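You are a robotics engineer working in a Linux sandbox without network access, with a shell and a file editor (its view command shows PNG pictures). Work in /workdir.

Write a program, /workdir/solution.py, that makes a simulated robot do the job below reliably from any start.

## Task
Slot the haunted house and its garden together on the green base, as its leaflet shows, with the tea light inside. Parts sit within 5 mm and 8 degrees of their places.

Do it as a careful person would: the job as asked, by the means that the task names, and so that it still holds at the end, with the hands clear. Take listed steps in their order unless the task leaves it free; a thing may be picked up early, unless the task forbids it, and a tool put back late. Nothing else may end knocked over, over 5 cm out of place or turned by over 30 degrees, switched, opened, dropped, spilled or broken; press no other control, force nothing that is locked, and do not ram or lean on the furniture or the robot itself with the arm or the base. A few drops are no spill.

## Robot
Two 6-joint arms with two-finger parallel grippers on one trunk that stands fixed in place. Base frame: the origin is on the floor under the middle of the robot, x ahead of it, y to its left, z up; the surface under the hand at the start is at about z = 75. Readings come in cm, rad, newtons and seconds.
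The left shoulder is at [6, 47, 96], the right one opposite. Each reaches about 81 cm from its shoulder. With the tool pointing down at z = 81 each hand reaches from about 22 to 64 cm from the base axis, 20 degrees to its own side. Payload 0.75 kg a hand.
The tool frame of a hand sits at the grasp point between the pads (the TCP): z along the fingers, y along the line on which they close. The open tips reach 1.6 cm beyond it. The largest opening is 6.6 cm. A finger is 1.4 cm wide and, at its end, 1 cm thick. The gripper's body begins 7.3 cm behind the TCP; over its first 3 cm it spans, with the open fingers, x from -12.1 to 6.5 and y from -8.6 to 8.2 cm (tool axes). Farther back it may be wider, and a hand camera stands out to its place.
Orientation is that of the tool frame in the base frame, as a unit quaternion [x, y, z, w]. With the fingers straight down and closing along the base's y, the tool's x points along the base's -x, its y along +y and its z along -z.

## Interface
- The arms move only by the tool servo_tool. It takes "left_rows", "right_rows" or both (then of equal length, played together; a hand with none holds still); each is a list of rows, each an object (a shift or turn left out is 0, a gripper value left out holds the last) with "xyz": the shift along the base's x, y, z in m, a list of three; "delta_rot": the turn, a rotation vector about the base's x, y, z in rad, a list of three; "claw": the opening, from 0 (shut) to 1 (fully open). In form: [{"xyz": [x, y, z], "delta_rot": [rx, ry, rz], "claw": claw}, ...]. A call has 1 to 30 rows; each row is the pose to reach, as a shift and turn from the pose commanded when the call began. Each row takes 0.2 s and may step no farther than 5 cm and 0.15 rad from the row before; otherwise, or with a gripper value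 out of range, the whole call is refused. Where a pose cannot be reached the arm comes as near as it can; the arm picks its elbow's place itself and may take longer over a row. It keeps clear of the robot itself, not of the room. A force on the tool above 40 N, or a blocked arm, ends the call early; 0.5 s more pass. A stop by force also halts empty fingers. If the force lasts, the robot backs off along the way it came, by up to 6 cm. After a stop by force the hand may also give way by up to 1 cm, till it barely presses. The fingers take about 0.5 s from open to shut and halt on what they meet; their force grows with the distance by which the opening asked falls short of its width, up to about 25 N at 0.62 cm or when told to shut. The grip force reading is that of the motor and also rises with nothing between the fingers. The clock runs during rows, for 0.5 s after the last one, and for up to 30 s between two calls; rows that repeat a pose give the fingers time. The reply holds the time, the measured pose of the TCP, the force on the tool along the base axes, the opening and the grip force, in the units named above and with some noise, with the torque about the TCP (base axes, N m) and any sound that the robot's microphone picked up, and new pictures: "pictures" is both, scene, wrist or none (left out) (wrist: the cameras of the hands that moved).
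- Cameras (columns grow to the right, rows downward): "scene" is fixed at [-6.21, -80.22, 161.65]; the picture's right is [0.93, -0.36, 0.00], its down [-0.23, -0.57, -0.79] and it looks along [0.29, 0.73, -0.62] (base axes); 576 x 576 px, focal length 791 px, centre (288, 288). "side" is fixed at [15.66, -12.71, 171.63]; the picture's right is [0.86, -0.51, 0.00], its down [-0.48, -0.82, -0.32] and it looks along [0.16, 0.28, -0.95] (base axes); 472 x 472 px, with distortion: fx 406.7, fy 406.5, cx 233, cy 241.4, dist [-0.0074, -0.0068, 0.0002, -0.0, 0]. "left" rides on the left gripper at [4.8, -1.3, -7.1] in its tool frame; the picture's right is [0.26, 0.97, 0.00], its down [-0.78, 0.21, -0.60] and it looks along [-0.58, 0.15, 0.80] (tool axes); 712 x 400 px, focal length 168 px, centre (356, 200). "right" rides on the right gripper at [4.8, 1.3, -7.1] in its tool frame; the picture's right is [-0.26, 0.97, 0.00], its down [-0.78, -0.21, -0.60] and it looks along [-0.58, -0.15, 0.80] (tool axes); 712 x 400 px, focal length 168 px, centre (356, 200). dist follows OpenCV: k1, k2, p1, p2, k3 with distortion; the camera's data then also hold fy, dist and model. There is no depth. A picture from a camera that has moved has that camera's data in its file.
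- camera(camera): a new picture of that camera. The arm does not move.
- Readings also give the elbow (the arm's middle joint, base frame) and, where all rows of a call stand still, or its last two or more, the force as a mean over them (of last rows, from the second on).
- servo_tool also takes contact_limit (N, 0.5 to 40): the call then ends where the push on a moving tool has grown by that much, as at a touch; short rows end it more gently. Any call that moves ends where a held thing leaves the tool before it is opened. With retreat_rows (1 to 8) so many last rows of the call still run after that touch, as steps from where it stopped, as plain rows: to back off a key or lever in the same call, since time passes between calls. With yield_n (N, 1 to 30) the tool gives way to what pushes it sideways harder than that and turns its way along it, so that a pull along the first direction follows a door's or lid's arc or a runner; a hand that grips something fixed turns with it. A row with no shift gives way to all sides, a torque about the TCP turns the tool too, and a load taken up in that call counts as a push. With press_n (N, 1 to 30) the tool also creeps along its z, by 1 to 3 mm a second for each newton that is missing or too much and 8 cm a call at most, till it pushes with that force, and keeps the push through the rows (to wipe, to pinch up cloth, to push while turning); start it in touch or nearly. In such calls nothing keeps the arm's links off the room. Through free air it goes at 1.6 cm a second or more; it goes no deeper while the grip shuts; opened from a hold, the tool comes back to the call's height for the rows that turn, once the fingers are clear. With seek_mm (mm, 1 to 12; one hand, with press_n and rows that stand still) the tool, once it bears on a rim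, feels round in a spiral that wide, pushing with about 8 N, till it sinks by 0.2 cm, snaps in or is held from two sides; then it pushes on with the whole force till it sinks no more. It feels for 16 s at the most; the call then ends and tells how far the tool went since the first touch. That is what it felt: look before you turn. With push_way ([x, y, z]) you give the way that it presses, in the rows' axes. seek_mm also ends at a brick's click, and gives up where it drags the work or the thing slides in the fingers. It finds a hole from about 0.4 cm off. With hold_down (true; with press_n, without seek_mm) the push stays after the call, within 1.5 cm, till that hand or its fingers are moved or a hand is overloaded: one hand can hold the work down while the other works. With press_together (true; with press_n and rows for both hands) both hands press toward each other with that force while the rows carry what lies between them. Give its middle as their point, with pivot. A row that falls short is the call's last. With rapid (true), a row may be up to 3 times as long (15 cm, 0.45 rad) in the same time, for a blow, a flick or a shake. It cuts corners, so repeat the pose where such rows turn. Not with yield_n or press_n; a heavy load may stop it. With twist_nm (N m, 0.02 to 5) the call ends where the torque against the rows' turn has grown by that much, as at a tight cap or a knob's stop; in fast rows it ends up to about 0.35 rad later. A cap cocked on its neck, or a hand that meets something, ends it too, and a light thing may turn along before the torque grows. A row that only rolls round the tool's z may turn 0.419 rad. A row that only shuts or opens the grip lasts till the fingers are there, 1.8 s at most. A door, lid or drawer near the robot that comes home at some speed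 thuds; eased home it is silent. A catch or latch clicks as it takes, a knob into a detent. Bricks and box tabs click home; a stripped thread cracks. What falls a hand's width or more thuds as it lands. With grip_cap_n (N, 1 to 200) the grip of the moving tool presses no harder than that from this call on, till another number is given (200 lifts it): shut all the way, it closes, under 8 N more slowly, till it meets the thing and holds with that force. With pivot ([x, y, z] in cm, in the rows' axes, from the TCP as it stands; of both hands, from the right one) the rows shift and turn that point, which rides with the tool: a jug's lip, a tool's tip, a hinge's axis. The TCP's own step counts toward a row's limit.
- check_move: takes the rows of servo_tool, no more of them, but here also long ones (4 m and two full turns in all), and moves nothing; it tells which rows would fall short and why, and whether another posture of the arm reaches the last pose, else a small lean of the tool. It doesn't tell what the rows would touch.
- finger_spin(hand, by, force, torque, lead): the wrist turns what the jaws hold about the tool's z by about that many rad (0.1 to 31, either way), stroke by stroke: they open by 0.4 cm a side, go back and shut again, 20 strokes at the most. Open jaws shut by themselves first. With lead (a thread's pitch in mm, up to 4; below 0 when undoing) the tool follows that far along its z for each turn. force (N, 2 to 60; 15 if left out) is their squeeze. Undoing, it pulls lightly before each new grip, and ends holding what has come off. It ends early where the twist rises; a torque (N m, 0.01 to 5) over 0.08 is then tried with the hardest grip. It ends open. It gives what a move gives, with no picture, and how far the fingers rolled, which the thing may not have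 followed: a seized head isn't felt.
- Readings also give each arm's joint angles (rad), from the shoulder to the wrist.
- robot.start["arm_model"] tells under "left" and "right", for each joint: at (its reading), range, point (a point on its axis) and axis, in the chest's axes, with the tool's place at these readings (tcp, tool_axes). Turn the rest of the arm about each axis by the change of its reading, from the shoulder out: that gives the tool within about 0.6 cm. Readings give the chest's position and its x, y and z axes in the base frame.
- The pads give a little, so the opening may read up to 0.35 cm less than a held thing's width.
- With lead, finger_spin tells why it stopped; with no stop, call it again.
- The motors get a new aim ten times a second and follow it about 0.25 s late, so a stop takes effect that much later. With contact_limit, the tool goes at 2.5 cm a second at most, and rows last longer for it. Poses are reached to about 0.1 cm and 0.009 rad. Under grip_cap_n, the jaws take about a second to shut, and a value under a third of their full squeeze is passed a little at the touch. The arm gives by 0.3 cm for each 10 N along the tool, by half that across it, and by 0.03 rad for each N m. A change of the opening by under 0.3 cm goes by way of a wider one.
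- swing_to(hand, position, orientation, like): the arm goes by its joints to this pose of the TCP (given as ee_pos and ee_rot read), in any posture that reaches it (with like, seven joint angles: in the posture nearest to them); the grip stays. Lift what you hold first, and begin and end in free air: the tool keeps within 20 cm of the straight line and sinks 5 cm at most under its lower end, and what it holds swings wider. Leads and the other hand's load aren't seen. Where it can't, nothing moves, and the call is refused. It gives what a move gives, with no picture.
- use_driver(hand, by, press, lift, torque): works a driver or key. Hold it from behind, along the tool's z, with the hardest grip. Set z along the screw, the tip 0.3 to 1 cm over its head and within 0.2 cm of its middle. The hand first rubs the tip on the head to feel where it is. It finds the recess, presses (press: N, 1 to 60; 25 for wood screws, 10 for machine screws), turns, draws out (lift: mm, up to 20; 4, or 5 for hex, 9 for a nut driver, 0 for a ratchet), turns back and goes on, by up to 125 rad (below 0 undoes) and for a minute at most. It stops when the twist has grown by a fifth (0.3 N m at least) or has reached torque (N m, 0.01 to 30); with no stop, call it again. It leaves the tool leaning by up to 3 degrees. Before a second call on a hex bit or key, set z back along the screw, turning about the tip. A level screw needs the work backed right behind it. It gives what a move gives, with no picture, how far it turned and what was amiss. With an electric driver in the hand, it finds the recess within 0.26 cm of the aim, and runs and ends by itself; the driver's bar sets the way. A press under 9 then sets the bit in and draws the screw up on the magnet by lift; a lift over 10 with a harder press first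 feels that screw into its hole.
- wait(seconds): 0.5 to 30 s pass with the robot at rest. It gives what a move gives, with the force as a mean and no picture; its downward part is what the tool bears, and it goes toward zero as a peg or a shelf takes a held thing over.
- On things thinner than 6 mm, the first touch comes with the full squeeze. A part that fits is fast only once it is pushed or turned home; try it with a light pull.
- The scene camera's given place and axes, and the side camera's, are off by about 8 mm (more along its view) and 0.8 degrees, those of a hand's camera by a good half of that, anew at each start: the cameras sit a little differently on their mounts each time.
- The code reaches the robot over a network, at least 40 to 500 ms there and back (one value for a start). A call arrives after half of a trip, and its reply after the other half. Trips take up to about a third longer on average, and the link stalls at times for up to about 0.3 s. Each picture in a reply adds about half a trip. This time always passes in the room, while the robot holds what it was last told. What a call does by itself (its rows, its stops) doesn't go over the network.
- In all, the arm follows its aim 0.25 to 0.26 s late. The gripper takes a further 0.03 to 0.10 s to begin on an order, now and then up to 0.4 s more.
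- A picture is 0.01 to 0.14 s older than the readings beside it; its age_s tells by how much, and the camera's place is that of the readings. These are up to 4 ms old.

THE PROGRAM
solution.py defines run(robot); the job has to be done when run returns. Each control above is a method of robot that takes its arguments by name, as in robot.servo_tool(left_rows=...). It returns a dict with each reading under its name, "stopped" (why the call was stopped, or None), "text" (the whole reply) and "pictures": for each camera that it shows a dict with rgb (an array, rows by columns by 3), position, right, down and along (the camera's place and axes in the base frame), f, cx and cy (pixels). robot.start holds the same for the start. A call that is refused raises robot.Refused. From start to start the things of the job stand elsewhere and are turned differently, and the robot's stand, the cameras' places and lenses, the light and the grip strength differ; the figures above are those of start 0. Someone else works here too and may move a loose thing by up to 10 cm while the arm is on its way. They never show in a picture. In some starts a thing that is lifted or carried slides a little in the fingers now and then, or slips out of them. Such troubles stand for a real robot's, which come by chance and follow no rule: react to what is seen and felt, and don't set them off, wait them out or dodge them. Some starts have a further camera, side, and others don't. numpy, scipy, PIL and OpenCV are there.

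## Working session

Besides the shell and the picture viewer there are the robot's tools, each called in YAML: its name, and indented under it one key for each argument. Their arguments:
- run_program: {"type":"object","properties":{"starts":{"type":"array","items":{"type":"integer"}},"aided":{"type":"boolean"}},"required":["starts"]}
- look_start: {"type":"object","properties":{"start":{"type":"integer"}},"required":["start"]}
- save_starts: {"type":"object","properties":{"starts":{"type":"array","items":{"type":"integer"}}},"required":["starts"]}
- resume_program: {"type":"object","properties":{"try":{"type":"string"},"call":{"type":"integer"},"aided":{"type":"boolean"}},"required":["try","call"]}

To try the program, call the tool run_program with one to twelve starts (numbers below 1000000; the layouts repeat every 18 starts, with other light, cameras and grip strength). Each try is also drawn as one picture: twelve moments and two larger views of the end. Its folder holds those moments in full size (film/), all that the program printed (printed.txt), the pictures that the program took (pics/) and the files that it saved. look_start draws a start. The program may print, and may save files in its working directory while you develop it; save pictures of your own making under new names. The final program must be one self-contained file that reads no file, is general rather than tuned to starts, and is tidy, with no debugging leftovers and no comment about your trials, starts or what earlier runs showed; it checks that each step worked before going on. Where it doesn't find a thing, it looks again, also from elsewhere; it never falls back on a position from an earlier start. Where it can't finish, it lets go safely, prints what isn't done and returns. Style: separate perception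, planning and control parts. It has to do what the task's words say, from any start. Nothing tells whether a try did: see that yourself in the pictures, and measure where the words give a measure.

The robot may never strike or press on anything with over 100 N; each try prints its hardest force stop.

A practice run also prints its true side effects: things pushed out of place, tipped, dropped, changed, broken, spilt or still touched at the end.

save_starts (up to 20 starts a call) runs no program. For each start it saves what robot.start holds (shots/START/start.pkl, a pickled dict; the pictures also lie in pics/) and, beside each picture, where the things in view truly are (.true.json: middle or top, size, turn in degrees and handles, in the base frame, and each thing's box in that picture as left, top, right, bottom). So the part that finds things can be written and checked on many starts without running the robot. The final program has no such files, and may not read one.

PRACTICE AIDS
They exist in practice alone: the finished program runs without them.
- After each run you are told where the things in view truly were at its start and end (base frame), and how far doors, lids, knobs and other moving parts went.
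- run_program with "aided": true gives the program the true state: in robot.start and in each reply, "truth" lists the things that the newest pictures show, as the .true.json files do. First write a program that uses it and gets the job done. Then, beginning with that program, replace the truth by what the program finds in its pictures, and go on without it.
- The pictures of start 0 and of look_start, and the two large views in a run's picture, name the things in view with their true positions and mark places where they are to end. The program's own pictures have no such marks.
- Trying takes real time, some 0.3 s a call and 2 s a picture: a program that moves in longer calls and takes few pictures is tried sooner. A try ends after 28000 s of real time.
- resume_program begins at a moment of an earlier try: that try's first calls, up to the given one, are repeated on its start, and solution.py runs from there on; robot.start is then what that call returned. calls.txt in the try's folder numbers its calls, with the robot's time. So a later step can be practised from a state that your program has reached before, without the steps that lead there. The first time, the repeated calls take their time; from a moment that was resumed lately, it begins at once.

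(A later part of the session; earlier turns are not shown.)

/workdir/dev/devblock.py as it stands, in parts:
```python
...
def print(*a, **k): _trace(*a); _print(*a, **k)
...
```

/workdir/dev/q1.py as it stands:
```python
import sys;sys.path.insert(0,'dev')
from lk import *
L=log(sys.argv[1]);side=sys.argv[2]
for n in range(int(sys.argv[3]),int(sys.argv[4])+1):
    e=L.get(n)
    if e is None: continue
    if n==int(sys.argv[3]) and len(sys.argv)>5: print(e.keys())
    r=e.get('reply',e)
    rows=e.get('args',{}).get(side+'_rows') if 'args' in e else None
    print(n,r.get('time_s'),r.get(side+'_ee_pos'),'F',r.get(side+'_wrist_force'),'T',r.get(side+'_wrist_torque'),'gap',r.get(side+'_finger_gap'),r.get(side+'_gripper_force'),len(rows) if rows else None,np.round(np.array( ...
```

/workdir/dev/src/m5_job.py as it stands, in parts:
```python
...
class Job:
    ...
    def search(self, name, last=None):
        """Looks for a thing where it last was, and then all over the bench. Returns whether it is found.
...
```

```bash
cd /workdir; echo '### 71'; grep -nE "^[a-z ]+: |=====|STOP|TEXT" runs/025_start71/trace.txt | cut -c1-190 | head -42; echo '### 61';  grep -nE "^[a-z ]+: |=====|STOP|TEXT" runs/025_start61/trace.txt | cut -c1-190 | sed -n '8,30p'
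```

```text
### 71
35:[23 112s] ===== tea light 
37:[25 128s]    TEXT left hand out of reach, approached as far as the arm can: row 4 (row 4: the arm is stretched; short by 0.4 cm and 0.122 rad)
38:tea light: the arm did not get through
70:[63 207s] ===== door wall 
92:[87 251s] ===== rear wall 
118:[125 309s] ===== first side wall 
140:[164 374s]    STOP stopped in row 1 (left hand): the force on the tool changed by as much as was asked; the commanded pose now li
149:[182 396s] ===== second side wall 
178:[229 469s] ===== roof 
205:[263 542s] ===== bat 
220:[284 590s]    STOP stopped in row 1 (right hand): the force on the tool changed by as much as was asked; the commanded pose now l
233:[298 610s] ===== forked tree 
282:[376 777s] ===== tall tree 
315:[415 888s]    TEXT heard: thud, thud
316:[416 889s]    STOP stopped in row 1 (left hand): the force on the tool passed its limit at 40 N (the readings are from after the 
317:tall tree: the arm did not get through
321:[418 899s]    STOP stopped in row 2 (left hand): the force on the tool passed its limit at 50 N (the readings are from after the 
322:tall tree: the arm did not get through
326:[420 909s]    STOP stopped in row 2 (left hand): the force on the tool passed its limit at 51 N (the readings are from after the 
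327:tall tree: the arm did not get through
331:[422 919s]    STOP stopped in row 2 (left hand): the force on the tool passed its limit at 45 N (the readings are from after the 
332:tall tree: the arm did not get through
336:[424 927s]    STOP stopped in row 2 (left hand): the force on the tool passed its limit at 49 N (the readings are from after the 
337:tall tree: the arm did not get through
341:[426 936s]    STOP stopped in row 2 (left hand): the force on the tool passed its limit at 45 N (the readings are from after the 
342:tall tree: the arm did not get through
346:[428 945s]    STOP stopped in row 2 (left hand): the force on the tool passed its limit at 42 N (the readings are from after the 
347:tall tree: the arm did not get through
348:[429 946s]    STOP stopped in row 4 (left hand): the force on the tool passed its limit at 50 N (the readings are from after the 
349:[430 948s]    STOP stopped in row 3 (left hand): the force on the tool changed by as much as was asked; the commanded pose now li
351:[431 949s]    TEXT heard: thud
353:[432 951s] ===== gravestone 
400:gravestone: its place was not seen
416:[505 1203s] ===== ghost 
417:ghost: no grip was found for it
422:ghost: no grip was found for it
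427:ghost: no grip was found for it
432:ghost: no grip was found for it
437:ghost: no grip was found for it
442:ghost: no grip was found for it
447:ghost: no grip was found for it
452:ghost: no grip was found for it
### 61
230:[276 650s] ===== forked tree 
265:forked tree: the arm did not get through
269:forked tree: the arm did not get through
273:forked tree: the arm did not get through
277:forked tree: the arm did not get through
281:forked tree: the arm did not get through
285:forked tree: the arm did not get through
289:forked tree: the arm did not get through
290:[337 1213s]    STOP stopped in row 9 (left hand): the force on the tool changed by as much as was asked; the commanded pose now li
293:[339 1218s] ===== gravestone 
318:[377 1297s] ===== ghost 
346:[420 1389s] ===== moon 
360:[441 1430s]    STOP stopped in row 1 (right hand): the force on the tool changed by as much as was asked; the commanded pose now l
368:[451 1444s] ===== first pumpkin 
427:[522 1638s] ===== second pumpkin 
456:[565 1738s] ===== gate 
501:[634 1883s] ===== first fence 
524:[670 1970s] ===== second fence 
```

```bash
cd /workdir; sed -n '282,322p' runs/025_start71/trace.txt | cut -c1-220;  python3 dev/q1.py 25.71 left 410 418 | cut -c1-250; echo; sed -n '252,270p' runs/025_start61/trace.txt | cut -c1-200
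```

```text
[376 777s] ===== tall tree 
[376 777s] take tall tree right lean 9 pinch [0.  0.  7.4] at [ 48.98 -18.54  75.42] tilt 0 -> base False
[378 788s]    look r: base (64, 0.79) F (46, 0.89)  in base [ 10.83 -29.97  -1.06] [ 0.09 -0.11  0.13] 
[379 791s]     settle 1 calls -> 0.4 [ 0.02 -0.05  0.11] [ 0.29 -0.08  0.09]
[380 793s]     line True asked [ 0.04 -0.01 -4.11] got [-0.02  0.03 -4.17] force [0.4, 0.8, 0.9] gap 1.86
[380 793s]     settle 0 calls -> 0.5 [ 0.04 -0.06 -0.07] [ 0.03  0.21 -0.2 ]
[381 795s]   grip -> 0.00 gap 0.26 force 33.3
[383 797s]     line True asked [0.  0.  1.6] got [-0.01 -0.09  1.32] force [1.0, 0.2, -3.5] gap 0.24
[385 799s]    look r: base (86, 0.76) F (54, 0.9)  in base [ 10.76 -29.99   3.06] [ 0.89 -0.19 -0.58] tip [0.02 0.18 7.65] lean 8 True 
[385 799s] put tall tree right base False [-7.4 -7.8 -1. ]
[389 824s]    look l: base (445, 0.79) F (60, 0.83) | r: base (230, 0.82) F (57, 0.87)  in base [-7.43 -7.86  2.28] [-1.15 -0.75  1.11] tip [-0.    0.07  7.89] lean 8 True 
[391 829s]     settle 2 calls -> 0.6 [-0.02 -0.02 -0.14] [-0.2  -0.32  0.09]
[392 830s]    look r: base (243, 0.83) F (63, 0.88)  in base [-7.3  -7.66  0.64] [ 0.59  0.18 -0.18] tip [-0.01  0.09  7.85] lean 9 True 
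[392 830s]     settle 0 calls -> 0.6 [-0.03  0.   -0.14] [-0.14 -0.4   0.18]
[393 832s]     dip True asked 0.74 got [-0.06 -0.12 -0.47] force [0.3, 0.7, 2.4]
[393 832s]     settle 0 calls -> 0.5 [-0.07 -0.04  0.  ] [-0.48 -0.2   0.13]
[393 832s]   enter -> tall tree e 1.0 aside 0 h 1.17 off [-0.05  0.  ] F 2.4
[398 837s]   lower tall tree floor None force 8.0: 0.80(1) 0.30(2) 0.01(6) -0.04(9) -0.03(13)
[399 838s]    look l: base (443, 0.79) F (54, 0.82) | r: base (322, 0.85) F (46, 0.88)  in base [-7.38 -7.83 -1.09] [-0.27  0.43 -0.22] tip [-0.    0.08  7.91] lean 10 True [('r', 'leaflet', (50, 0.2))]
[399 838s]   sits -> True h -0.09 [0.11 0.55] [ 0.02 -0.03 -0.09]
[401 843s]   grip -> 1.10 gap 1.05 force 0.0
[403 846s]    look l: base (445, 0.79) F (62, 0.83) | r: base (258, 0.79) F (51, 0.85)  in base [-7.5  -8.03 -1.04] [0.05 0.31 0.11] 
[403 846s] take tall tree left lean 9 pinch [ 0.  -2.2  6.8] at [30.79  3.55 75.48] tilt 0 -> forked tree True
[403 846s] park right
[406 861s]    look l: base (266, 0.76) F (62, 0.78)  in base [-7.51 -8.04 -1.04] [0.11 0.36 0.03] [('l', 'left', (71, 0.23))]
[407 864s]     settle 1 calls -> 0.2 [ 0.03  0.04 -0.02] [ 0.12  0.2  -0.16]
[408 867s]     line True asked [ 0.04  0.02 -4.58] got [ 0.06  0.1  -4.41] force [0.0, -1.0, 2.5] gap 1.88
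[409 868s]     settle 1 calls -> 0.9 [-0.01 -0.11 -0.06] [0.31 0.3  0.51]
[410 869s]   grip -> 0.00 gap 0.16 force 32.8
[412 872s]     line True asked [0.  0.  1.6] got [-0.15  0.14  0.62] force [0.1, -1.5, -6.8] gap 0.16
[414 874s]    find base 1 False  5.6s
[414 874s]    look l: base (391, 0.03) F (97, 0.67)  in base [-8.02 -9.    2.24] [-7.03  1.76  0.82] tip [ 0.08 -1.97  6.95] lean 17 True [('l', 'base', (391, 0.03)), ('l', 'door wall', (98, 0.0)), ('l', 'roof', (131, 0.
[414 874s] put tall tree left forked tree True [0. 0. 0.]
[415 888s]    TEXT heard: thud, thud
[416 889s]    STOP stopped in row 1 (left hand): the force on the tool passed its limit at 40 N (the readings are from after the 
tall tree: the arm did not get through
[417 890s]    find base 1 False  4.2s
[417 890s]    look l: base (171, 0.05) F (112, 0.01)  in base [ 5.59  7.98 17.75] [-7.37 -3.15 88.78] tip [ 0.08 -1.97  6.96] lean 17 False [('l', 'base', (171, 0.05)), ('l', 'roof', (173, 0.0))]
[417 890s] put tall tree left forked tree True [0. 0. 0.]
[418 899s]    STOP stopped in row 2 (left hand): the force on the tool passed its limit at 50 N (the readings are from after the 
tall tree: the arm did not get through
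410 869.3 [30.85, 1.48, 84.04] F [-3.0, 4.1, 2.6] T [-0.09, -0.18, -0.03] gap 0.16 32.8 2 [0 0 0] 
411 870.3 [30.77, 1.55, 84.17] F [-1.9, 3.4, -1.3] T [0.13, -0.09, -0.02] gap 0.16 33.2 1 [-0.18 -0.36  0.85] 
412 871.8 [30.62, 1.71, 84.67] F [0.1, -1.5, -6.8] T [-0.18, 0.1, 0.08] gap 0.16 33.1 4 [ 0.12 -0.21  2.44] 
413 873.1 [30.54, 1.51, 87.54] F [-0.7, -0.7, -8.1] T [-0.38, 0.18, 0.15] gap 0.17 32.7 3 [-0.03  0.05  3.  ] 
414 874.0 [30.58, 1.53, 87.8] F [0.8, -0.2, -6.8] T [-0.26, 0.15, 0.12] gap 0.16 32.8 1 [0 0 0] 
415 887.9 [45.47, 20.24, 103.57] F [12.2, -12.8, 30.7] T [-0.04, 0.26, 0.05] gap 0.32 32.1 21 [14.66 20.97 10.34] 
416 889.1 [45.42, 20.22, 103.48] F [-5.5, 3.9, -3.7] T [-0.17, -0.11, 0.0] gap 0.29 32.6 1 [-0.04  0.02 -0.72] stopped in row 1 (left hand): the force on the tool passed its limit a
417 890.0 [45.53, 20.25, 103.49] F [6.1, -4.0, 3.8] T [0.03, 0.38, 0.01] gap 0.29 33.2 1 [0 0 0] 
418 898.8 [44.91, 19.15, 103.36] F [-7.7, 3.7, -5.8] T [-0.5, 0.04, 0.06] gap 0.28 32.8 2 [-0.19  1.78 -6.41] stopped in row 2 (left hand): the force on the tool passed its limit a

[307 732s]   grip -> 1.10 gap 1.09 force 0.0
[309 736s]    look l: base (343, 0.76) F (79, 0.74) | r: base (273, 0.81) F (61, 0.84)  in base [-7.41 -7.8  -0.07] [ 0.03 -0.07 -0.09] 
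[309 736s] take forked tree left lean 9 pinch [0.  0.  3.4] at [31.05  2.71 76.41] tilt 0 -> base True
[309 736s] park right
[312 750s]    look l: base (250, 0.73) F (60, 0.65)  in base [-7.41 -7.82 -0.07] [-0.03 -0.11  0.03] 
[313 753s]     settle 1 calls -> 0.4 [-0.04 -0.05  0.11] [-0.14  0.08  0.03]
[314 757s]     line True asked [-0.05 -0.07 -7.1 ] got [-0.2   0.15 -7.07] force [-0.2, -1.2, 1.7] gap 1.9
[316 760s]     settle 2 calls -> 0.7 [-0.11 -0.05 -0.1 ] [0.6  0.36 0.07]
[317 762s]   grip -> 0.00 gap 0.21 force 32.5
[319 765s]     line True asked [0.  0.  1.6] got [ 0.12 -0.3   1.43] force [0.6, -0.9, -1.8] gap 0.21
[321 768s]    look l: base (256, 0.74) F (51, 0.61)  in base [-7.17 -8.61  6.41] [-4.31 -1.55  0.62] tip [-0.    0.04  3.31] lean 6 True 
[321 768s] put forked tree left base True [ 4.3 10.   0. ]
[321 768s] park right
forked tree: the arm did not get through
[323 831s]    look l: base (235, 0.72) F (43, 0.68)  in base [-6.89 -9.03  7.21] [-4.89 -2.04  0.73] tip [-0.01  0.1   3.45] lean 6 True 
[323 831s] put forked tree left base True [ 4.3 10.   0. ]
[323 831s] park right
forked tree: the arm did not get through
[325 893s]    look l: base (246, 0.72) F (43, 0.7)  in base [-6.87 -9.01  7.27] [-4.04 -1.91  0.97] tip [-0.02  0.13  3.46] lean 7 True 
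```

```bash
cd /workdir; python3 - <<'EOF'
import glob,re,numpy as np
rows=[]
for f in sorted(glob.glob('runs/01[4-6]*/trace.txt')+glob.glob('runs/02[3-5]*/trace.txt')):
    take=None;src=None;lastput={}
    for line in open(f):
        m=re.search(r'\] take ([a-z ]+?) (left|right) lean (\d+) pinch \[(.*?)\]',line)
        if m: take=m.groups();first=True
        m=re.search(r'\] put ([a-z ]+?) (left|right) ([a-z ]+) (True|False)',line)
        if m: lastput[m.group(1)]=m.group(3)
        m=re.search(r'line (True|False) asked \[\s*(\S+)\s+(\S+)\s+(1\.\d+)\s*\] got \[(.*?)\] force \[(.*?)\]',line)
        if m and take and first:
            first=False
            got=np.array(m.group(5).split(),float);F=np.array(m.group(6).split(','),float)
            rows.append((f[5:16],take[0],take[1],take[2],lastput.get(take[0],'rack'),float(m.group(4)),got[2],F[2],got[0],got[1],F[0],F[1],take[3]))
print(len(rows))
g=np.array([r[6]-r[5] for r in rows]);F=np.array([r[7] for r in rows])
print(np.percentile(g,[1,5,25,50,75,95]),np.percentile(F,[1,5,25,50,75,95]))
for r in sorted(rows,key=lambda r:r[7])[:28]: print(r)
EOF
python3 dev/q1.py 25.71 left 406 410 | cut -c1-150
```

```text
285
[-1.1844 -0.71   -0.31   -0.13    0.04    0.21  ] [-6.632 -4.1   -3.5   -3.    -2.7   -2.1  ]
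('025_start71', 'gate', 'left', '45', 'rack', 1.6, np.float64(0.43), np.float64(-9.9), np.float64(0.03), np.float64(0.22), np.float64(10.2), np.float64(-10.0), '0.  0.  2.9')
('025_start59', 'first pumpkin', 'right', '44', 'rack', 1.6, np.float64(0.13), np.float64(-8.0), np.float64(-0.27), np.float64(-0.21), np.float64(16.5), np.float64(6.9), '-0.18 -0.15  0.66')
('025_start71', 'tall tree', 'left', '9', 'base', 1.6, np.float64(0.62), np.float64(-6.8), np.float64(-0.15), np.float64(0.14), np.float64(0.1), np.float64(-1.5), ' 0.  -2.2  6.8')
('024_start43', 'gravestone', 'left', '27', 'rack', 1.6, np.float64(0.7), np.float64(-6.6), np.float64(-0.02), np.float64(0.04), np.float64(3.3), np.float64(-5.2), '0. 0. 2.')
('025_start58', 'gate', 'right', '36', 'rack', 1.6, np.float64(0.85), np.float64(-6.3), np.float64(-0.0), np.float64(-0.08), np.float64(2.3), np.float64(1.6), '0.  0.  2.9')
('023_start36', 'ghost', 'right', '0', 'base', 1.6, np.float64(0.87), np.float64(-6.1), np.float64(-0.09), np.float64(-0.09), np.float64(-2.8), np.float64(-1.1), '0.  0.  2.1')
('025_start66', 'forked tree', 'left', '36', 'rack', 1.6, np.float64(0.62), np.float64(-5.0), np.float64(0.01), np.float64(0.06), np.float64(2.6), np.float64(-2.4), '0.   1.75 6.3 ')
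('025_start70', 'tea light', 'left', '45', 'rack', 1.6, np.float64(0.64), np.float64(-4.7), np.float64(-0.15), np.float64(0.13), np.float64(4.2), np.float64(-5.2), ' 0.   -0.35  2.3 ')
('025_start64', 'bat', 'right', '27', 'rack', 1.6, np.float64(1.64), np.float64(-4.4), np.float64(0.14), np.float64(-0.08), np.float64(-0.6), np.float64(0.5), '0.   1.25 1.6 ')
('025_start69', 'second side wall', 'left', '0', 'rack', 1.6, np.float64(1.75), np.float64(-4.4), np.float64(0.13), np.float64(-0.05), np.float64(-1.1), np.float64(0.1), '0.  0.  4.7')
('024_start43', 'gravestone', 'left', '39', 'base', 1.6, np.float64(1.95), np.float64(-4.3), np.float64(0.32), np.float64(-0.04), np.float64(2.5), np.float64(-1.4), '-0.31  0.    1.62')
('025_start86', 'bat', 'right', '45', 'rack', 1.6, np.float64(1.62), np.float64(-4.3), np.float64(0.04), np.float64(0.04), np.float64(2.1), np.float64(1.0), '0.   1.25 1.6 ')
('025_start58', 'first pumpkin', 'right', '36', 'rack', 1.6, np.float64(0.34), np.float64(-4.2), np.float64(-0.23), np.float64(-0.14), np.float64(-0.8), np.float64(0.1), '0.   0.29 0.7 ')
('025_start70', 'second side wall', 'left', '0', 'rack', 1.6, np.float64(1.67), np.float64(-4.2), np.float64(0.08), np.float64(-0.02), np.float64(-0.2), np.float64(0.1), '0.  0.  4.7')
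('025_start58', 'bat', 'right', '45', 'rack', 1.6, np.float64(1.65), np.float64(-4.1), np.float64(-0.01), np.float64(0.07), np.float64(3.4), np.float64(1.6), '0.   1.25 1.6 ')
('025_start59', 'tea light', 'left', '36', 'rack', 1.6, np.float64(0.54), np.float64(-4.1), np.float64(-0.36), np.float64(0.19), np.float64(6.4), np.float64(-6.2), ' 0.   -0.29  1.2 ')
('025_start61', 'second fence', 'left', '0', 'rack', 1.6, np.float64(1.87), np.float64(-4.1), np.float64(0.23), np.float64(-0.03), np.float64(-0.5), np.float64(0.4), '0.  0.  1.2')
('023_start51', 'tall tree', 'right', '45', 'rack', 1.6, np.float64(1.71), np.float64(-4.0), np.float64(0.05), np.float64(0.12), np.float64(-0.2), np.float64(0.2), ' 0.  -2.2  6.8')
('025_start57', 'first pumpkin', 'right', '18', 'rack', 1.6, np.float64(1.45), np.float64(-4.0), np.float64(0.04), np.float64(0.25), np.float64(0.0), np.float64(-0.2), ' 0.   -0.15  0.62')
('025_start59', 'second pumpkin', 'right', '21', 'garden rack', 1.6, np.float64(1.6), np.float64(-4.0), np.float64(0.12), np.float64(0.12), np.float64(0.2), np.float64(0.4), '0.   0.23 0.65')
('025_start59', 'gate', 'right', '27', 'rack', 1.6, np.float64(1.39), np.float64(-4.0), np.float64(-0.02), np.float64(-0.1), np.float64(0.2), np.float64(1.1), '0.  0.  2.9')
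('025_start64', 'second side wall', 'left', '0', 'rack', 1.6, np.float64(1.83), np.float64(-4.0), np.float64(0.16), np.float64(-0.13), np.float64(0.2), np.float64(0.7), '0.  0.  4.7')
('025_start64', 'second pumpkin', 'right', '5', 'rack', 1.6, np.float64(1.83), np.float64(-4.0), np.float64(0.19), np.float64(0.16), np.float64(0.6), np.float64(-0.4), '0.   0.4  0.81')
('025_start71', 'bat', 'right', '36', 'rack', 1.6, np.float64(1.73), np.float64(-4.0), np.float64(0.01), np.float64(-0.1), np.float64(4.3), np.float64(1.0), '0.   1.25 1.6 ')
('023_start36', 'moon', 'right', '18', 'base', 1.6, np.float64(1.16), np.float64(-3.9), np.float64(-0.18), np.float64(-0.08), np.float64(-0.5), np.float64(-0.3), '0.  0.  8.6')
('025_start58', 'rear wall', 'left', '0', 'rack', 1.6, np.float64(1.74), np.float64(-3.9), np.float64(0.14), np.float64(-0.06), np.float64(-0.1), np.float64(0.0), '0.  0.  8.2')
('025_start61', 'first pumpkin', 'right', '26', 'rack', 1.6, np.float64(1.8), np.float64(-3.9), np.float64(0.12), np.float64(-0.01), np.float64(1.7), np.float64(1.4), '0.  0.5 1.1')
('025_start64', 'roof', 'left', '0', 'rack', 1.6, np.float64(1.42), np.float64(-3.9), np.float64(0.06), np.float64(-0.09), np.float64(0.1), np.float64(-0.2), '0.   0.   0.74')
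406 861.4 [30.6, 1.0, 90.63] F [-4.9, 8.6, -2.0] T [-0.04, -0.06, 0.04] gap 1.88 0.1 1 [0 0 0] 
407 863.9 [30.73, 1.33, 88.73] F [4.4, -9.2, -0.6] T [0.06, 0.05, 0.04] gap 1.88 0.0 3 [ 0.42  0.41 -0.79] 
408 867.1 [30.98, 1.44, 84.35] F [0.0, -1.0, 2.5] T [0.04, 0.03, -0.05] gap 1.88 0.1 10 [-0.09  0.24 -5.92] 
409 868.0 [31.06, 1.51, 84.06] F [1.4, -1.2, 1.8] T [-0.01, 0.06, -0.04] gap 1.88 0.0 1 [ 0.01 -0.02 -0.17] 
410 869.3 [30.85, 1.48, 84.04] F [-3.0, 4.1, 2.6] T [-0.09, -0.18, -0.03] gap 0.16 32.8 2 [0 0 0] 
```

```bash
cd /workdir; wc -l dev/src/*.py; ls runs | tail -15; cat dev/src/m5*.py
```

```text
   186 dev/src/m0_geometry.py
   437 dev/src/m1_models.py
   685 dev/src/m2_perception.py
   551 dev/src/m3_planning.py
   181 dev/src/m4_control.py
   531 dev/src/m5_job.py
  2571 total
024_start43
024_start48
024_start54
025_start57
025_start58
025_start59
025_start61
025_start64
025_start65
025_start66
025_start67
025_start69
025_start70
025_start71
025_start86


# ==================================================================================================
# The job
# ==================================================================================================

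LEAFLET_BY_RACK = pose(15.8, 24.1, -BOARD)
PUMPKINS = ("first pumpkin", "second pumpkin")
LOOSE = ("roof", "tea light", *PUMPKINS)
UNDER_ROOF = tuple(STEPS)[:5]
ATTEMPTS = 8

AT_TIPS = pose(*TIP)
GRASP_TOLERANCE = spread((0.2, 0.12, 0.15), (1.5, 3, 1.5))
PLATE_TOLERANCE = spread((0.07, 0.12, 0.22), (1.2, 1.5, 1.0))
ROUND_TOLERANCE = spread((0.08, 0.08, 0.22), (2.5, 2.5, 30))
HOVER = 0.5
FEELING, SEATING = 8.0, 12.0


def deviation(name, first, second):
    """The distance in cm and the angle in degrees between two poses of a part, apart from its symmetry."""
    shape = SHAPES[name]
    distance = np.linalg.norm(apply(first, shape.centre) - apply(second, shape.centre))
    if shape.round:
        return distance, angle_between(first[:3, 2], second[:3, 2])
    return distance, min(np.degrees(np.linalg.norm(to_twist(inverse(first @ spin) @ second)[3:]))
                         for spin in spins(name))


def spans(name, grip, gap):
    """Whether shut fingers stand far enough apart to hold a part."""
    return gap > max(hold_of(name, grip).width - 0.9, 0.07)


class Job:
    """Puts the kit together, part by part, and checks each move in the pictures of both hands."""

    def __init__(self, robot):
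        self.world = World(robot.start)
        self.arms = Arms(robot, self.world)
        self.views, self.sightings = [], {}
        self.stations, self.failed = {name: [] for name in SHAPES}, []

    # ---- Looking -----------------------------------------------------------------------------

    def look(self, *sides, focus=None):
        """Takes pictures and updates the world from them, also for what was moved, the part in focus last."""
        world = self.world
        self.views, self.sightings = self.arms.pictures(sides), {name: [] for name in [*SHAPES, *SIDES]}
        for view in self.views:
            track(world, view, view.side)
        if "base" in world.local:
            self.sightings["base"] = track_base(world, self.views)
        for view in self.views:
            for name in [*world.things(), other(view.side)]:
                if name not in (focus, "base") and world.parent.get(name) not in SIDES:
                    self.sightings[name].append(track(world, view, name))
        for name in ("base", *LOOSE):
            seen = pooled(self.sightings[name])
            if seen.amount > 12 * SHAPES[name].radius and seen.share < 0.33 and world.parent[name] is None:
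                find(world, self.views, name, world.centre(name), least=CLEAR)
        if focus:
            self.sightings[focus] = [track(world, view, focus) for view in self.views]

    def confirm(self, name):
        """Whether the newest views show a thing. One that they don't show clearly is sought in them anew."""
        world, sightings = self.world, self.sightings[name]
        if any(sighting.clear for sighting in sightings):
            return True
        least = max([0.45] + [sighting.share for sighting in sightings if sighting])
        guess = world.parent[name], world.local[name]
        return find(world, self.views, name, world.centre(name), [guess], least) or any(sightings)

    def look_at_load(self, name, *sides):
        """Measures how a part sits in the fingers."""
        self.check_load(name)
        self.look(*sides)
        return measure_grip(self.world, self.views, name)

    def overhead(self, side, x, y, height=104.0):
        """Takes a hand high above a spot, or as near to it as the arm reaches."""
        chain, spot = self.world.chains[side], np.array([x, y, height])
        while (joints := reachable(chain, moved(HAND_DOWN, spot))) is None:
            spot += 0.08 * (chain.forward(parking(chain))[:3, 3] - spot)
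        self.go(side, joints, MAX_GAP)

    def survey(self):
        """Finds the boards, the leaflet and the loose parts, and calibrates the arms on the way."""
        world, views = self.world, []
        for spots in (((31, 26), (31, -16)), ((44, 24), (46, -14)), ((38, 12), (36, -28)), ((30, 40), (36, -4))):
            for side, spot in reversed(list(zip(SIDES, spots))):
                self.overhead(side, *spot)
            self.look(*SIDES)
            views += self.views
            for name in BOARDS:
                if name not in world.local:
                    find(world, views[-4:], name)
            if all(name in world.local for name in BOARDS) and len(views) > 2:
                break
        else:
            raise Setback("the base and the racks were not all found")
        world.put("leaflet", None, world.frame("garden rack") @ LEAFLET_BY_RACK, spread((0.5, 0.5, 0.05), (0.1, 0.3, 0.7)))
        for view in views:
            track(world, view, "leaflet")
        for name in LOOSE:
            find(world, views[-4:], name)
        for name in LOOSE:
            if name not in world.local:
                self.search(name)
            elif name in PUMPKINS:
                self.search(name, world.centre(name))

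    def views_of(self, spot, distances):
        """Looks at a spot from two sides with a free hand."""
        world, views = self.world, []
        free = [side for side in SIDES if not world.held(side)]
        for side in sorted(free * 2, key=lambda side: np.linalg.norm(world.chains[side].shoulder - spot)):
            taken = [world.frame(eye(view.side), view)[:3, 3] for view in views]
            if len(views) < 2 and (joints := search_viewpoint(world, side, spot, taken, distances)) is not None:
                self.go(side, joints, MAX_GAP)
                self.look(side)
                views += self.views
        return views

    def guesses(self, name):
        """The (parent, pose) at which a thing is believed to be, or was lately."""
        world = self.world
        present = [(world.parent[name], world.local[name])] if name in world.local else []
        return [*present, *self.stations[name][-2:], *([RACKED[name]] if name in RACKED else [])]

    def inspect(self, name, spot):
        """Whether a close look shows a thing near a spot."""
        views = self.views_of(spot, (15, 19, 26) if SHAPES[name].radius < 4 else (24, 29))
        return bool(views) and find(self.world, views, name, spot, self.guesses(name))

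    def search(self, name, last=None):
        """Looks for a thing where it last was, and then all over the bench. Returns whether it is found.

        What is seen from afar has to pass a close look, or else it is noted as a decoy.
        """
        world, decoys = self.world, []
        spots = [apply(world.frame(board), (x, y, 0)) for board, x, y in (
            ("base", 12, 2), ("garden rack", -12, 0), ("garden rack", 9, -8), ("garden rack", 12, 12),
            ("garden rack", -8, -10), ("wall rack", 9, -6), ("base", -6, 0), ("wall rack", -9, 0))]
        if last is not None:
            if self.inspect(name, last):
                return True
            decoys.append(last)
            spots.sort(key=lambda spot: np.linalg.norm((spot - last)[:2]))
        for spot in spots:
            views = self.views_of(spot, (24, 29))
            while views and len(decoys) < 6 and find(world, views, name, None, self.guesses(name), decoys=decoys):
                seen = world.centre(name)
                if self.inspect(name, seen):
                    return True
                decoys.append(seen)
        return False

    # ---- Moving ------------------------------------------------------------------------------

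    def go(self, side, joints, gap=None):
        """Takes an arm through free air to these joints; the other arm makes way if it has to."""
        world = self.world
        if joints is None:
            raise Setback("the place is out of reach")
        traveller = Traveller(world, side, gap)
        unhindered = Traveller(world, side, gap, with_other_arm=False).clearance(joints)
        stations = traveller.route(joints) if traveller.clearance(joints) >= min(unhindered, FREE) else None
        if stations is None:
            self.send_off(other(side))
            stations = Traveller(world, side, gap).route(joints)
        if stations is None or not self.arms.travel(side, stations, gap):
            raise Setback("the arm did not get through")

    def park(self, side):
        """Takes an arm out of the other's way. Returns whether it got there."""
        stations = Traveller(self.world, side).route(parking(self.world.chains[side]))
        return stations is not None and self.arms.travel(side, stations)

    def send_off(self, side):
        """Parks an arm, after the other one if that hems it in."""
        if not self.park(side) and not (self.park(other(side)) and self.park(side)):
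            raise Setback("the arm could not make way")

    def make_room(self, side, tool):
        """Sends the other arm off if it is near a pose that this one is about to take."""
        world, joints = self.world, self.world.chains[side].solve(tool)
        if joints is None:
            raise Setback("the place is out of reach")
        obstacles = Obstacles(world.supposing(side, joints), other(side))
        if obstacles.clearance(world.true_joints(other(side)), world.gaps[other(side)]) < FREE - 0.5:
            self.send_off(other(side))

    def withdraw(self, side, least=0.0, slanting=False):
        """Lifts a hand into free air, straight up or slanting away from what is near."""
        world = self.world
        start, traveller = world.frame(side), Traveller(world, side, with_other_arm=False)
        joints = traveller.free_above(start, least, traveller.slant(start) if slanting else 0)
        if joints is not None:
            top = world.chains[side].forward(joints)
            if top[2, 3] - start[2, 3] > 0.2:
                self.arms.line(side, top)

    def in_fingers(self, name):
        side = self.world.parent[name]
        return side in SIDES and spans(name, inverse(self.world.local[name]), self.world.gaps[side])

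    def check_load(self, name):
        if not self.in_fingers(name):
            raise Setback("it is not in the fingers")

    # ---- Taking ------------------------------------------------------------------------------

    def take(self, name, transfer):
        """Brings the fingers round a part, shuts them and lifts it clear."""
        world, arms, side = self.world, self.arms, transfer.side
        source, centre = world.frame(name), world.centre(name)
        planned, gap = transfer.source @ transfer.grip, opening(name, transfer.grip)

        def tool():
            if SHAPES[name].round:
                return moved(planned, world.centre(name) - centre)
            return world.frame(name) @ inverse(source) @ planned

        def watch_part():
            if world.parent[name] is None:
                lay(world, name, world.frame(name), 0.2, 2)
            self.look(side, focus=name)
            if not self.confirm(name):
                raise Setback("it is not where it was")
            distance, angle = deviation(name, world.frame(name), source)
            if distance > 1.0 or angle > 14:
                raise Setback("it lies otherwise than it did")

        self.make_room(side, planned)
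        self.go(side, Traveller(world, side, gap, False).free_above(planned, 2), gap)
        watch_part()
        top = apply(world.frame(name), SHAPES[name].corners)[:, 2].max() - apply(tool(), TIP)[2]
        arms.settle(side, moved(tool(), (top + 0.6) * UP), AT_TIPS, 2 * GRASP_TOLERANCE, 3)
        if not arms.line(side, tool(), 0.5, contact_limit=15):
            raise Setback("the fingers met something")
        if world.parent[name] is None:
            watch_part()
        if arms.settle(side, tool(), AT_TIPS, GRASP_TOLERANCE) > 3:
            raise Setback("the fingers did not get round it")
        self.stations[name].append((world.parent[name], world.local[name]))
        if edgewise(name, transfer.grip):
            arms.touch_down(side, 0.6, FEELING - 2)
        arms.grip(side, 0)
        if not spans(name, transfer.grip, world.gaps[side]) or world.gaps[side] > hold_of(name, transfer.grip).width + 0.5:
            arms.grip(side, gap)
            raise Setback("the fingers did not shut on it")
        arms.relax(side)
        self.enter_grip(name, side)
        if not arms.draw_out(side, 1.6):
            arms.grip(side, gap)
            world.put(name, *self.stations[name][-1], spread(0.2, 2))
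            raise Setback("it sticks")
        self.withdraw(side)

    def enter_grip(self, name, side):
        """Notes that the fingers hold a part, which they have drawn into their middle."""
        world = self.world
        world.attach(name, side)
        hold = hold_of(name, inverse(world.local[name]))
        world.local[name] = moved(world.local[name], [0, -apply(world.local[name], (0, hold.y, hold.z))[1], 0])
        world.loosen(name, spread((0.1, 0.04, 0.1), (1.5, 3, 1.5)), pinch_frame(world, name))

    # ---- Putting -----------------------------------------------------------------------------

    def put(self, name, place):
        """Carries the held part to a place, feels it in and lets it go."""
        way = Descent(self.world, name, place)
        self.make_room(way.side, way.tool(0))
        self.go(way.side, way.top)
        self.check_load(name)
        self.watch(way)
        for entry, floor in zip(place.entries, [*(entry + 1.0 for entry in place.entries[1:]), None]):
            self.thread(way, entry, floor)
        if place.final and name in UNSTEADY:
            self.true_up(way)
        self.release(name, way.side, place)

    def watch(self, way):
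        """Brings the other hand's camera to where it sees a held part above its entry."""
        world, helper = self.world, other(way.side)
        twins = [world.supposing(way.side, way.joints(height)) for height in (way.place.entries[0] + HOVER, 0)]
        obstacles = Obstacles(world, helper)
        for twin in twins:
            obstacles.add_arm(twin, way.side)
        for joints in best_viewpoints(twins[0], helper, way.name, obstacles)[:4]:
            stations = Traveller(world, helper, MAX_GAP).route(joints)
            if stations is not None and self.arms.travel(helper, stations, MAX_GAP):
                return
        if not self.park(helper):
            raise Setback("the other arm could not make way")

    def thread(self, way, entry, floor):
        """Takes the part through an entry, down to a height or else home. After a miss it aims anew."""
        world, arms = self.world, self.arms
        for attempt, aside in enumerate((0, 0, 0.17, -0.17)):
            way.aside = aside
            self.line_up(way, entry)
            self.enter(way, entry)
            self.lower(way, floor, FEELING + attempt)
            way.aside = 0.0
            if way.height() < floor + 0.4 if floor else self.sits(way):
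                return
            arms.relax(way.side)
            arms.line(way.side, moved(world.frame(way.side), (entry + 1.0 - way.height()) * UP), 0.5)
        raise Setback("it does not go in")

    def line_up(self, way, entry):
        """Brings the part to just above an entry, by turns of looking and correcting."""
        world, arms, name, side, place = self.world, self.arms, way.name, way.side, way.place
        tolerance = (ROUND_TOLERANCE if SHAPES[name].round else PLATE_TOLERANCE) * (1 if entry else 2)
        board, before, chain = "base" if place.final else place.parent, place.frame(world), world.chains[side]
        for attempt in range(5):
            if not self.look_at_load(name, *([side] if attempt % 2 else [other(side), side])) and attempt > 1:
                raise Setback("it is not seen in the fingers")
            if entry == place.entries[0] and deviation(name, world.local[name], way.grip)[1] > 12:
                raise Setback("it has turned in the fingers")
            if not self.confirm(board):
                self.withdraw(side)
                self.search(board, world.centre(board))
                raise Setback("its place was not seen")
            if np.linalg.norm((place.frame(world) - before)[:3, 3]) > 1.5:
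                raise Setback("its place has moved")
            aim = chain.forward(chain.swung(way.joints(entry), HOVER))
            miss = arms.miss(side, aim, way.foot())
            if np.linalg.norm(miss[:2]) > 0.7 or np.abs(miss / tolerance)[3:].max() > 4:
                arms.settle(side, way.tool(max(way.height(), entry + 1.0)), way.foot(), 3 * tolerance, 2)
            left = arms.settle(side, aim, way.foot(), tolerance, 5, entry > 0)
            if left < 1.5 and np.abs(miss / tolerance).max() < 4:
                return

    def enter(self, way, entry):
        """Dips the part to the level of an entry and, unless it is in, takes out the drift of the dip."""
        arms, side = self.arms, way.side
        for _ in range(3):
            above = way.height() - entry
            if above < 0.2 or not arms.dip(side, above + 0.1, contact_limit=8):
                break
        if entry and way.height() > entry - 0.3 and arms.push(side) < FEELING - 2:
            inward = unit((self.world.chains[side].shoulder - self.world.centre(way.name)) * [1, 1, 0])
            window = spread((0.13, 0.13 if SHAPES[way.name].round else 0.19, 0.25), (4, 4, 3))
            arms.settle(side, moved(way.tool(way.height()), 0.05 * inward), way.foot(), window, 4)

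    def lower(self, way, floor, force):
        """Lowers the part in short steps till it is at a height, or resists with about this force."""
        arms, side = self.arms, way.side
        start, top = self.world.frame(side), way.height()
        height, aimed, progress = top, top, 1.0
        while height > (floor + 0.25 if floor else -0.8) and height - aimed < 1.2:
            seating = way.name not in UNSTEADY and height < min(0.45, way.place.entries[-1] / 2)
            step = ((SEATING if seating else force) - arms.push(side)) / STIFFNESS
            if step < 0.15 and progress < 0.1:
                return
            aimed -= np.clip(step, 0.15, 0.45)
            free = arms.line(side, moved(start, (aimed - top) * UP), 0.45, True, contact_limit=15)
            self.check_load(way.name)
            height, progress = way.height(), height - way.height()
            if not free:
                return

    def sits(self, way):
        """Whether the held part is home. The push may have shifted the base and the parts near it a little."""
        world, name = self.world, way.name
        world.loosen("base", spread((0.05, 0.05, 0.005), (0.01, 0.01, 0.2)))
        for part in contents(world, "base"):
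            if np.linalg.norm(world.centre(part) - world.centre(name)) < 9:
                world.loosen(part, JOSTLED)
        self.look_at_load(name, other(way.side), way.side)
        home, shape = way.place.frame(world), SHAPES[name]
        distance, angle = deviation(name, world.frame(name), home)
        across = apply(inverse(home) @ world.frame(name), (0, 0, shape.foot[1] / 2))[0] * (shape.kind == "plate")
        return way.height() < 0.3 and distance < 0.65 and abs(across) < 0.3 and angle < (14 if shape.round else 8)

    def true_up(self, way):
        """Draws the roof, or the bat and the roof with it, to the middle of the play along the ridge."""
        world, arms, name, side = self.world, self.arms, way.name, way.side
        for _ in range(3):
            middle = apply(world.frame("base") @ STEPS[name], SHAPES[name].centre)
            ridge = world.frame("base")[:3, 0]
            miss = (middle - world.centre(name)) @ ridge
            if abs(miss) < 0.17:
                return
            arms.relax(side)
            arms.settle(side, moved(world.frame(side), miss * ridge + 0.05 * UP), AT_TIPS, spread(0.11, 2), 3)
            if "roof" in contents(world, "base"):
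                world.loosen("roof", 2 * JOSTLED)
            self.look_at_load(name, other(side), side)

    def release(self, name, side, place):
        """Opens the fingers, draws them off and checks that the part stays."""
        world, arms = self.world, self.arms
        board = "base" if place.final else place.parent
        seat = world.within(place.parent, board) @ place.local
        self.stations[name].append((board, seat))
        arms.relax(side)
        arms.grip(side, opening(name, inverse(world.local[name]), releasing=True))
        world.put(name, board, seat, spread(0.15, 4 if SHAPES[name].round else 2))
        self.withdraw(side, 1.0, slanting=True)
        self.look(other(side), side, focus=name)
        if not self.confirm(name):
            raise Setback("it did not stay where it was put")
        if place.final and self.in_place(name):
            world.put(name, board, seat if SHAPES[name].round else world.within(name, board), SEATED)

    # ---- The steps ---------------------------------------------------------------------------

    def in_place(self, name):
        if name not in self.world.local or self.world.parent[name] in SIDES:
            return False
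        distance, angle = deviation(name, self.world.within(name, "base"), STEPS[name])
        return distance < 0.46 and angle < (20 if name in PUMPKINS else 7.5)

    def advance(self, name, aside=False):
        """Moves a part one leg on: to its place, to where it can be gripped anew, or aside."""
        world = self.world
        if world.parent[name] not in SIDES:
            transfer = plan_transfer(world, name, self.failed, aside and built_up(world, name))
            if transfer is None:
                raise Setback("no grip was found for it")
            self.failed.append((transfer.side, transfer.grip))
            self.take(name, transfer)
        self.look_at_load(name, world.parent[name])
        transfer = plan_transfer(world, name, (), aside and built_up(world, name))
        if transfer is None:
            raise Setback("no way was found to put it down")
        self.put(name, transfer.place)
        self.failed.clear()

    def recover(self, name):
        """Lifts the hands clear and finds out where a part is. Returns whether that is known."""
        world, last = self.world, None
        held = name in world.local and self.in_fingers(name)
        if name in world.local:
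            last = world.centre(name)
            if world.parent[name] in SIDES and not held:
                last[2] = ground(world, last)[0]
                world.forget(name)
        for side in SIDES:
            self.withdraw(side)
        return held or self.search(name, last) or self.search(name)

    def fit(self, name, unsure=False, aside=False):
        """Takes a part to its place or aside, and starts afresh after a setback. Returns whether it got there."""
        self.failed.clear()
        for _ in range(ATTEMPTS):
            try:
                if (unsure or name not in self.world.local or name in PUMPKINS) and not self.recover(name):
                    print(f"{name}: it was not found")
                    break
                if not self.in_place(name):
                    self.advance(name, aside)
                if aside or self.in_place(name):
                    return True
                unsure = False
            except Setback as setback:
                print(f"{name}: {setback}")
                unsure = True
        self.let_go(name)
        return False

    def review(self, names):
        """Looks at the house from several sides. Returns those of the parts that don't show in their places.

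        The roof hides much of the walls, and bears witness for them by sitting right.
        """
        world, sightings, taken = self.world, {name: [] for name in names}, []
        for side in SIDES * 2:
            joints = search_viewpoint(world, side, apply(world.frame("base"), (0, 0, 5)), taken, (22, 27))
            if joints is not None:
                self.go(side, joints, MAX_GAP)
                self.look(side)
                taken.append(world.frame(eye(side))[:3, 3])
                for name in names:
                    sightings[name] += self.sightings[name]
        shown = [name for name in names if any(sightings[name]) and self.in_place(name)]
        hidden = UNDER_ROOF if "roof" in shown else ("tea light",)
        return [name for name in names if name not in (*shown, *hidden)]

    def pair_pumpkins(self):
        """Gives the left hole to the pumpkin that lies nearer to the left arm."""
        world = self.world
        if all(name in world.local for name in PUMPKINS):
            first, second = (np.linalg.norm(world.centre(name) - world.chains["left"].shoulder) for name in PUMPKINS)
            if second < first:
                world.swap(*PUMPKINS)

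    def let_go(self, name):
        """Sets a part that is still held down on a free spot, and lifts the hands clear."""
        world, arms = self.world, self.arms
        if name in world.local and (side := world.parent[name]) in SIDES:
            with contextlib.suppress(Setback):
                self.go(side, above_free_spot(world, name))
            lowest = apply(world.frame(name), SHAPES[name].corners)[:, 2].min()
            arms.line(side, moved(world.frame(side), (TABLE_Z - lowest) * UP), 0.5, contact_limit=8)
            arms.grip(side, opening(name, inverse(world.local[name]), releasing=True))
            world.attach(name, None)
        for side in SIDES:
            self.withdraw(side)

    def run(self):
        world, done = self.world, []
        try:
            self.survey()
            self.pair_pumpkins()
            for name in PUMPKINS:
                if name in world.local and hemmed_in(world, name):
                    self.fit(name, aside=True)
            for name in STEPS:
                if NEEDS.get(name) in (None, *done) and self.fit(name):
                    done.append(name)
            for name in self.review(done):
                print(f"{name}: it does not show in its place")
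                done.remove(name)
                if NEEDS.get(name) in (None, *done) and self.fit(name, unsure=True):
                    done.append(name)
            for side in SIDES:
                self.send_off(side)
        except Setback as setback:
            print(setback)
        left = [name for name in STEPS if name not in done]
        print("Not done: " + ", ".join(left) if left else "All parts are in their places.")


def run(robot):
    Job(robot).run()
```

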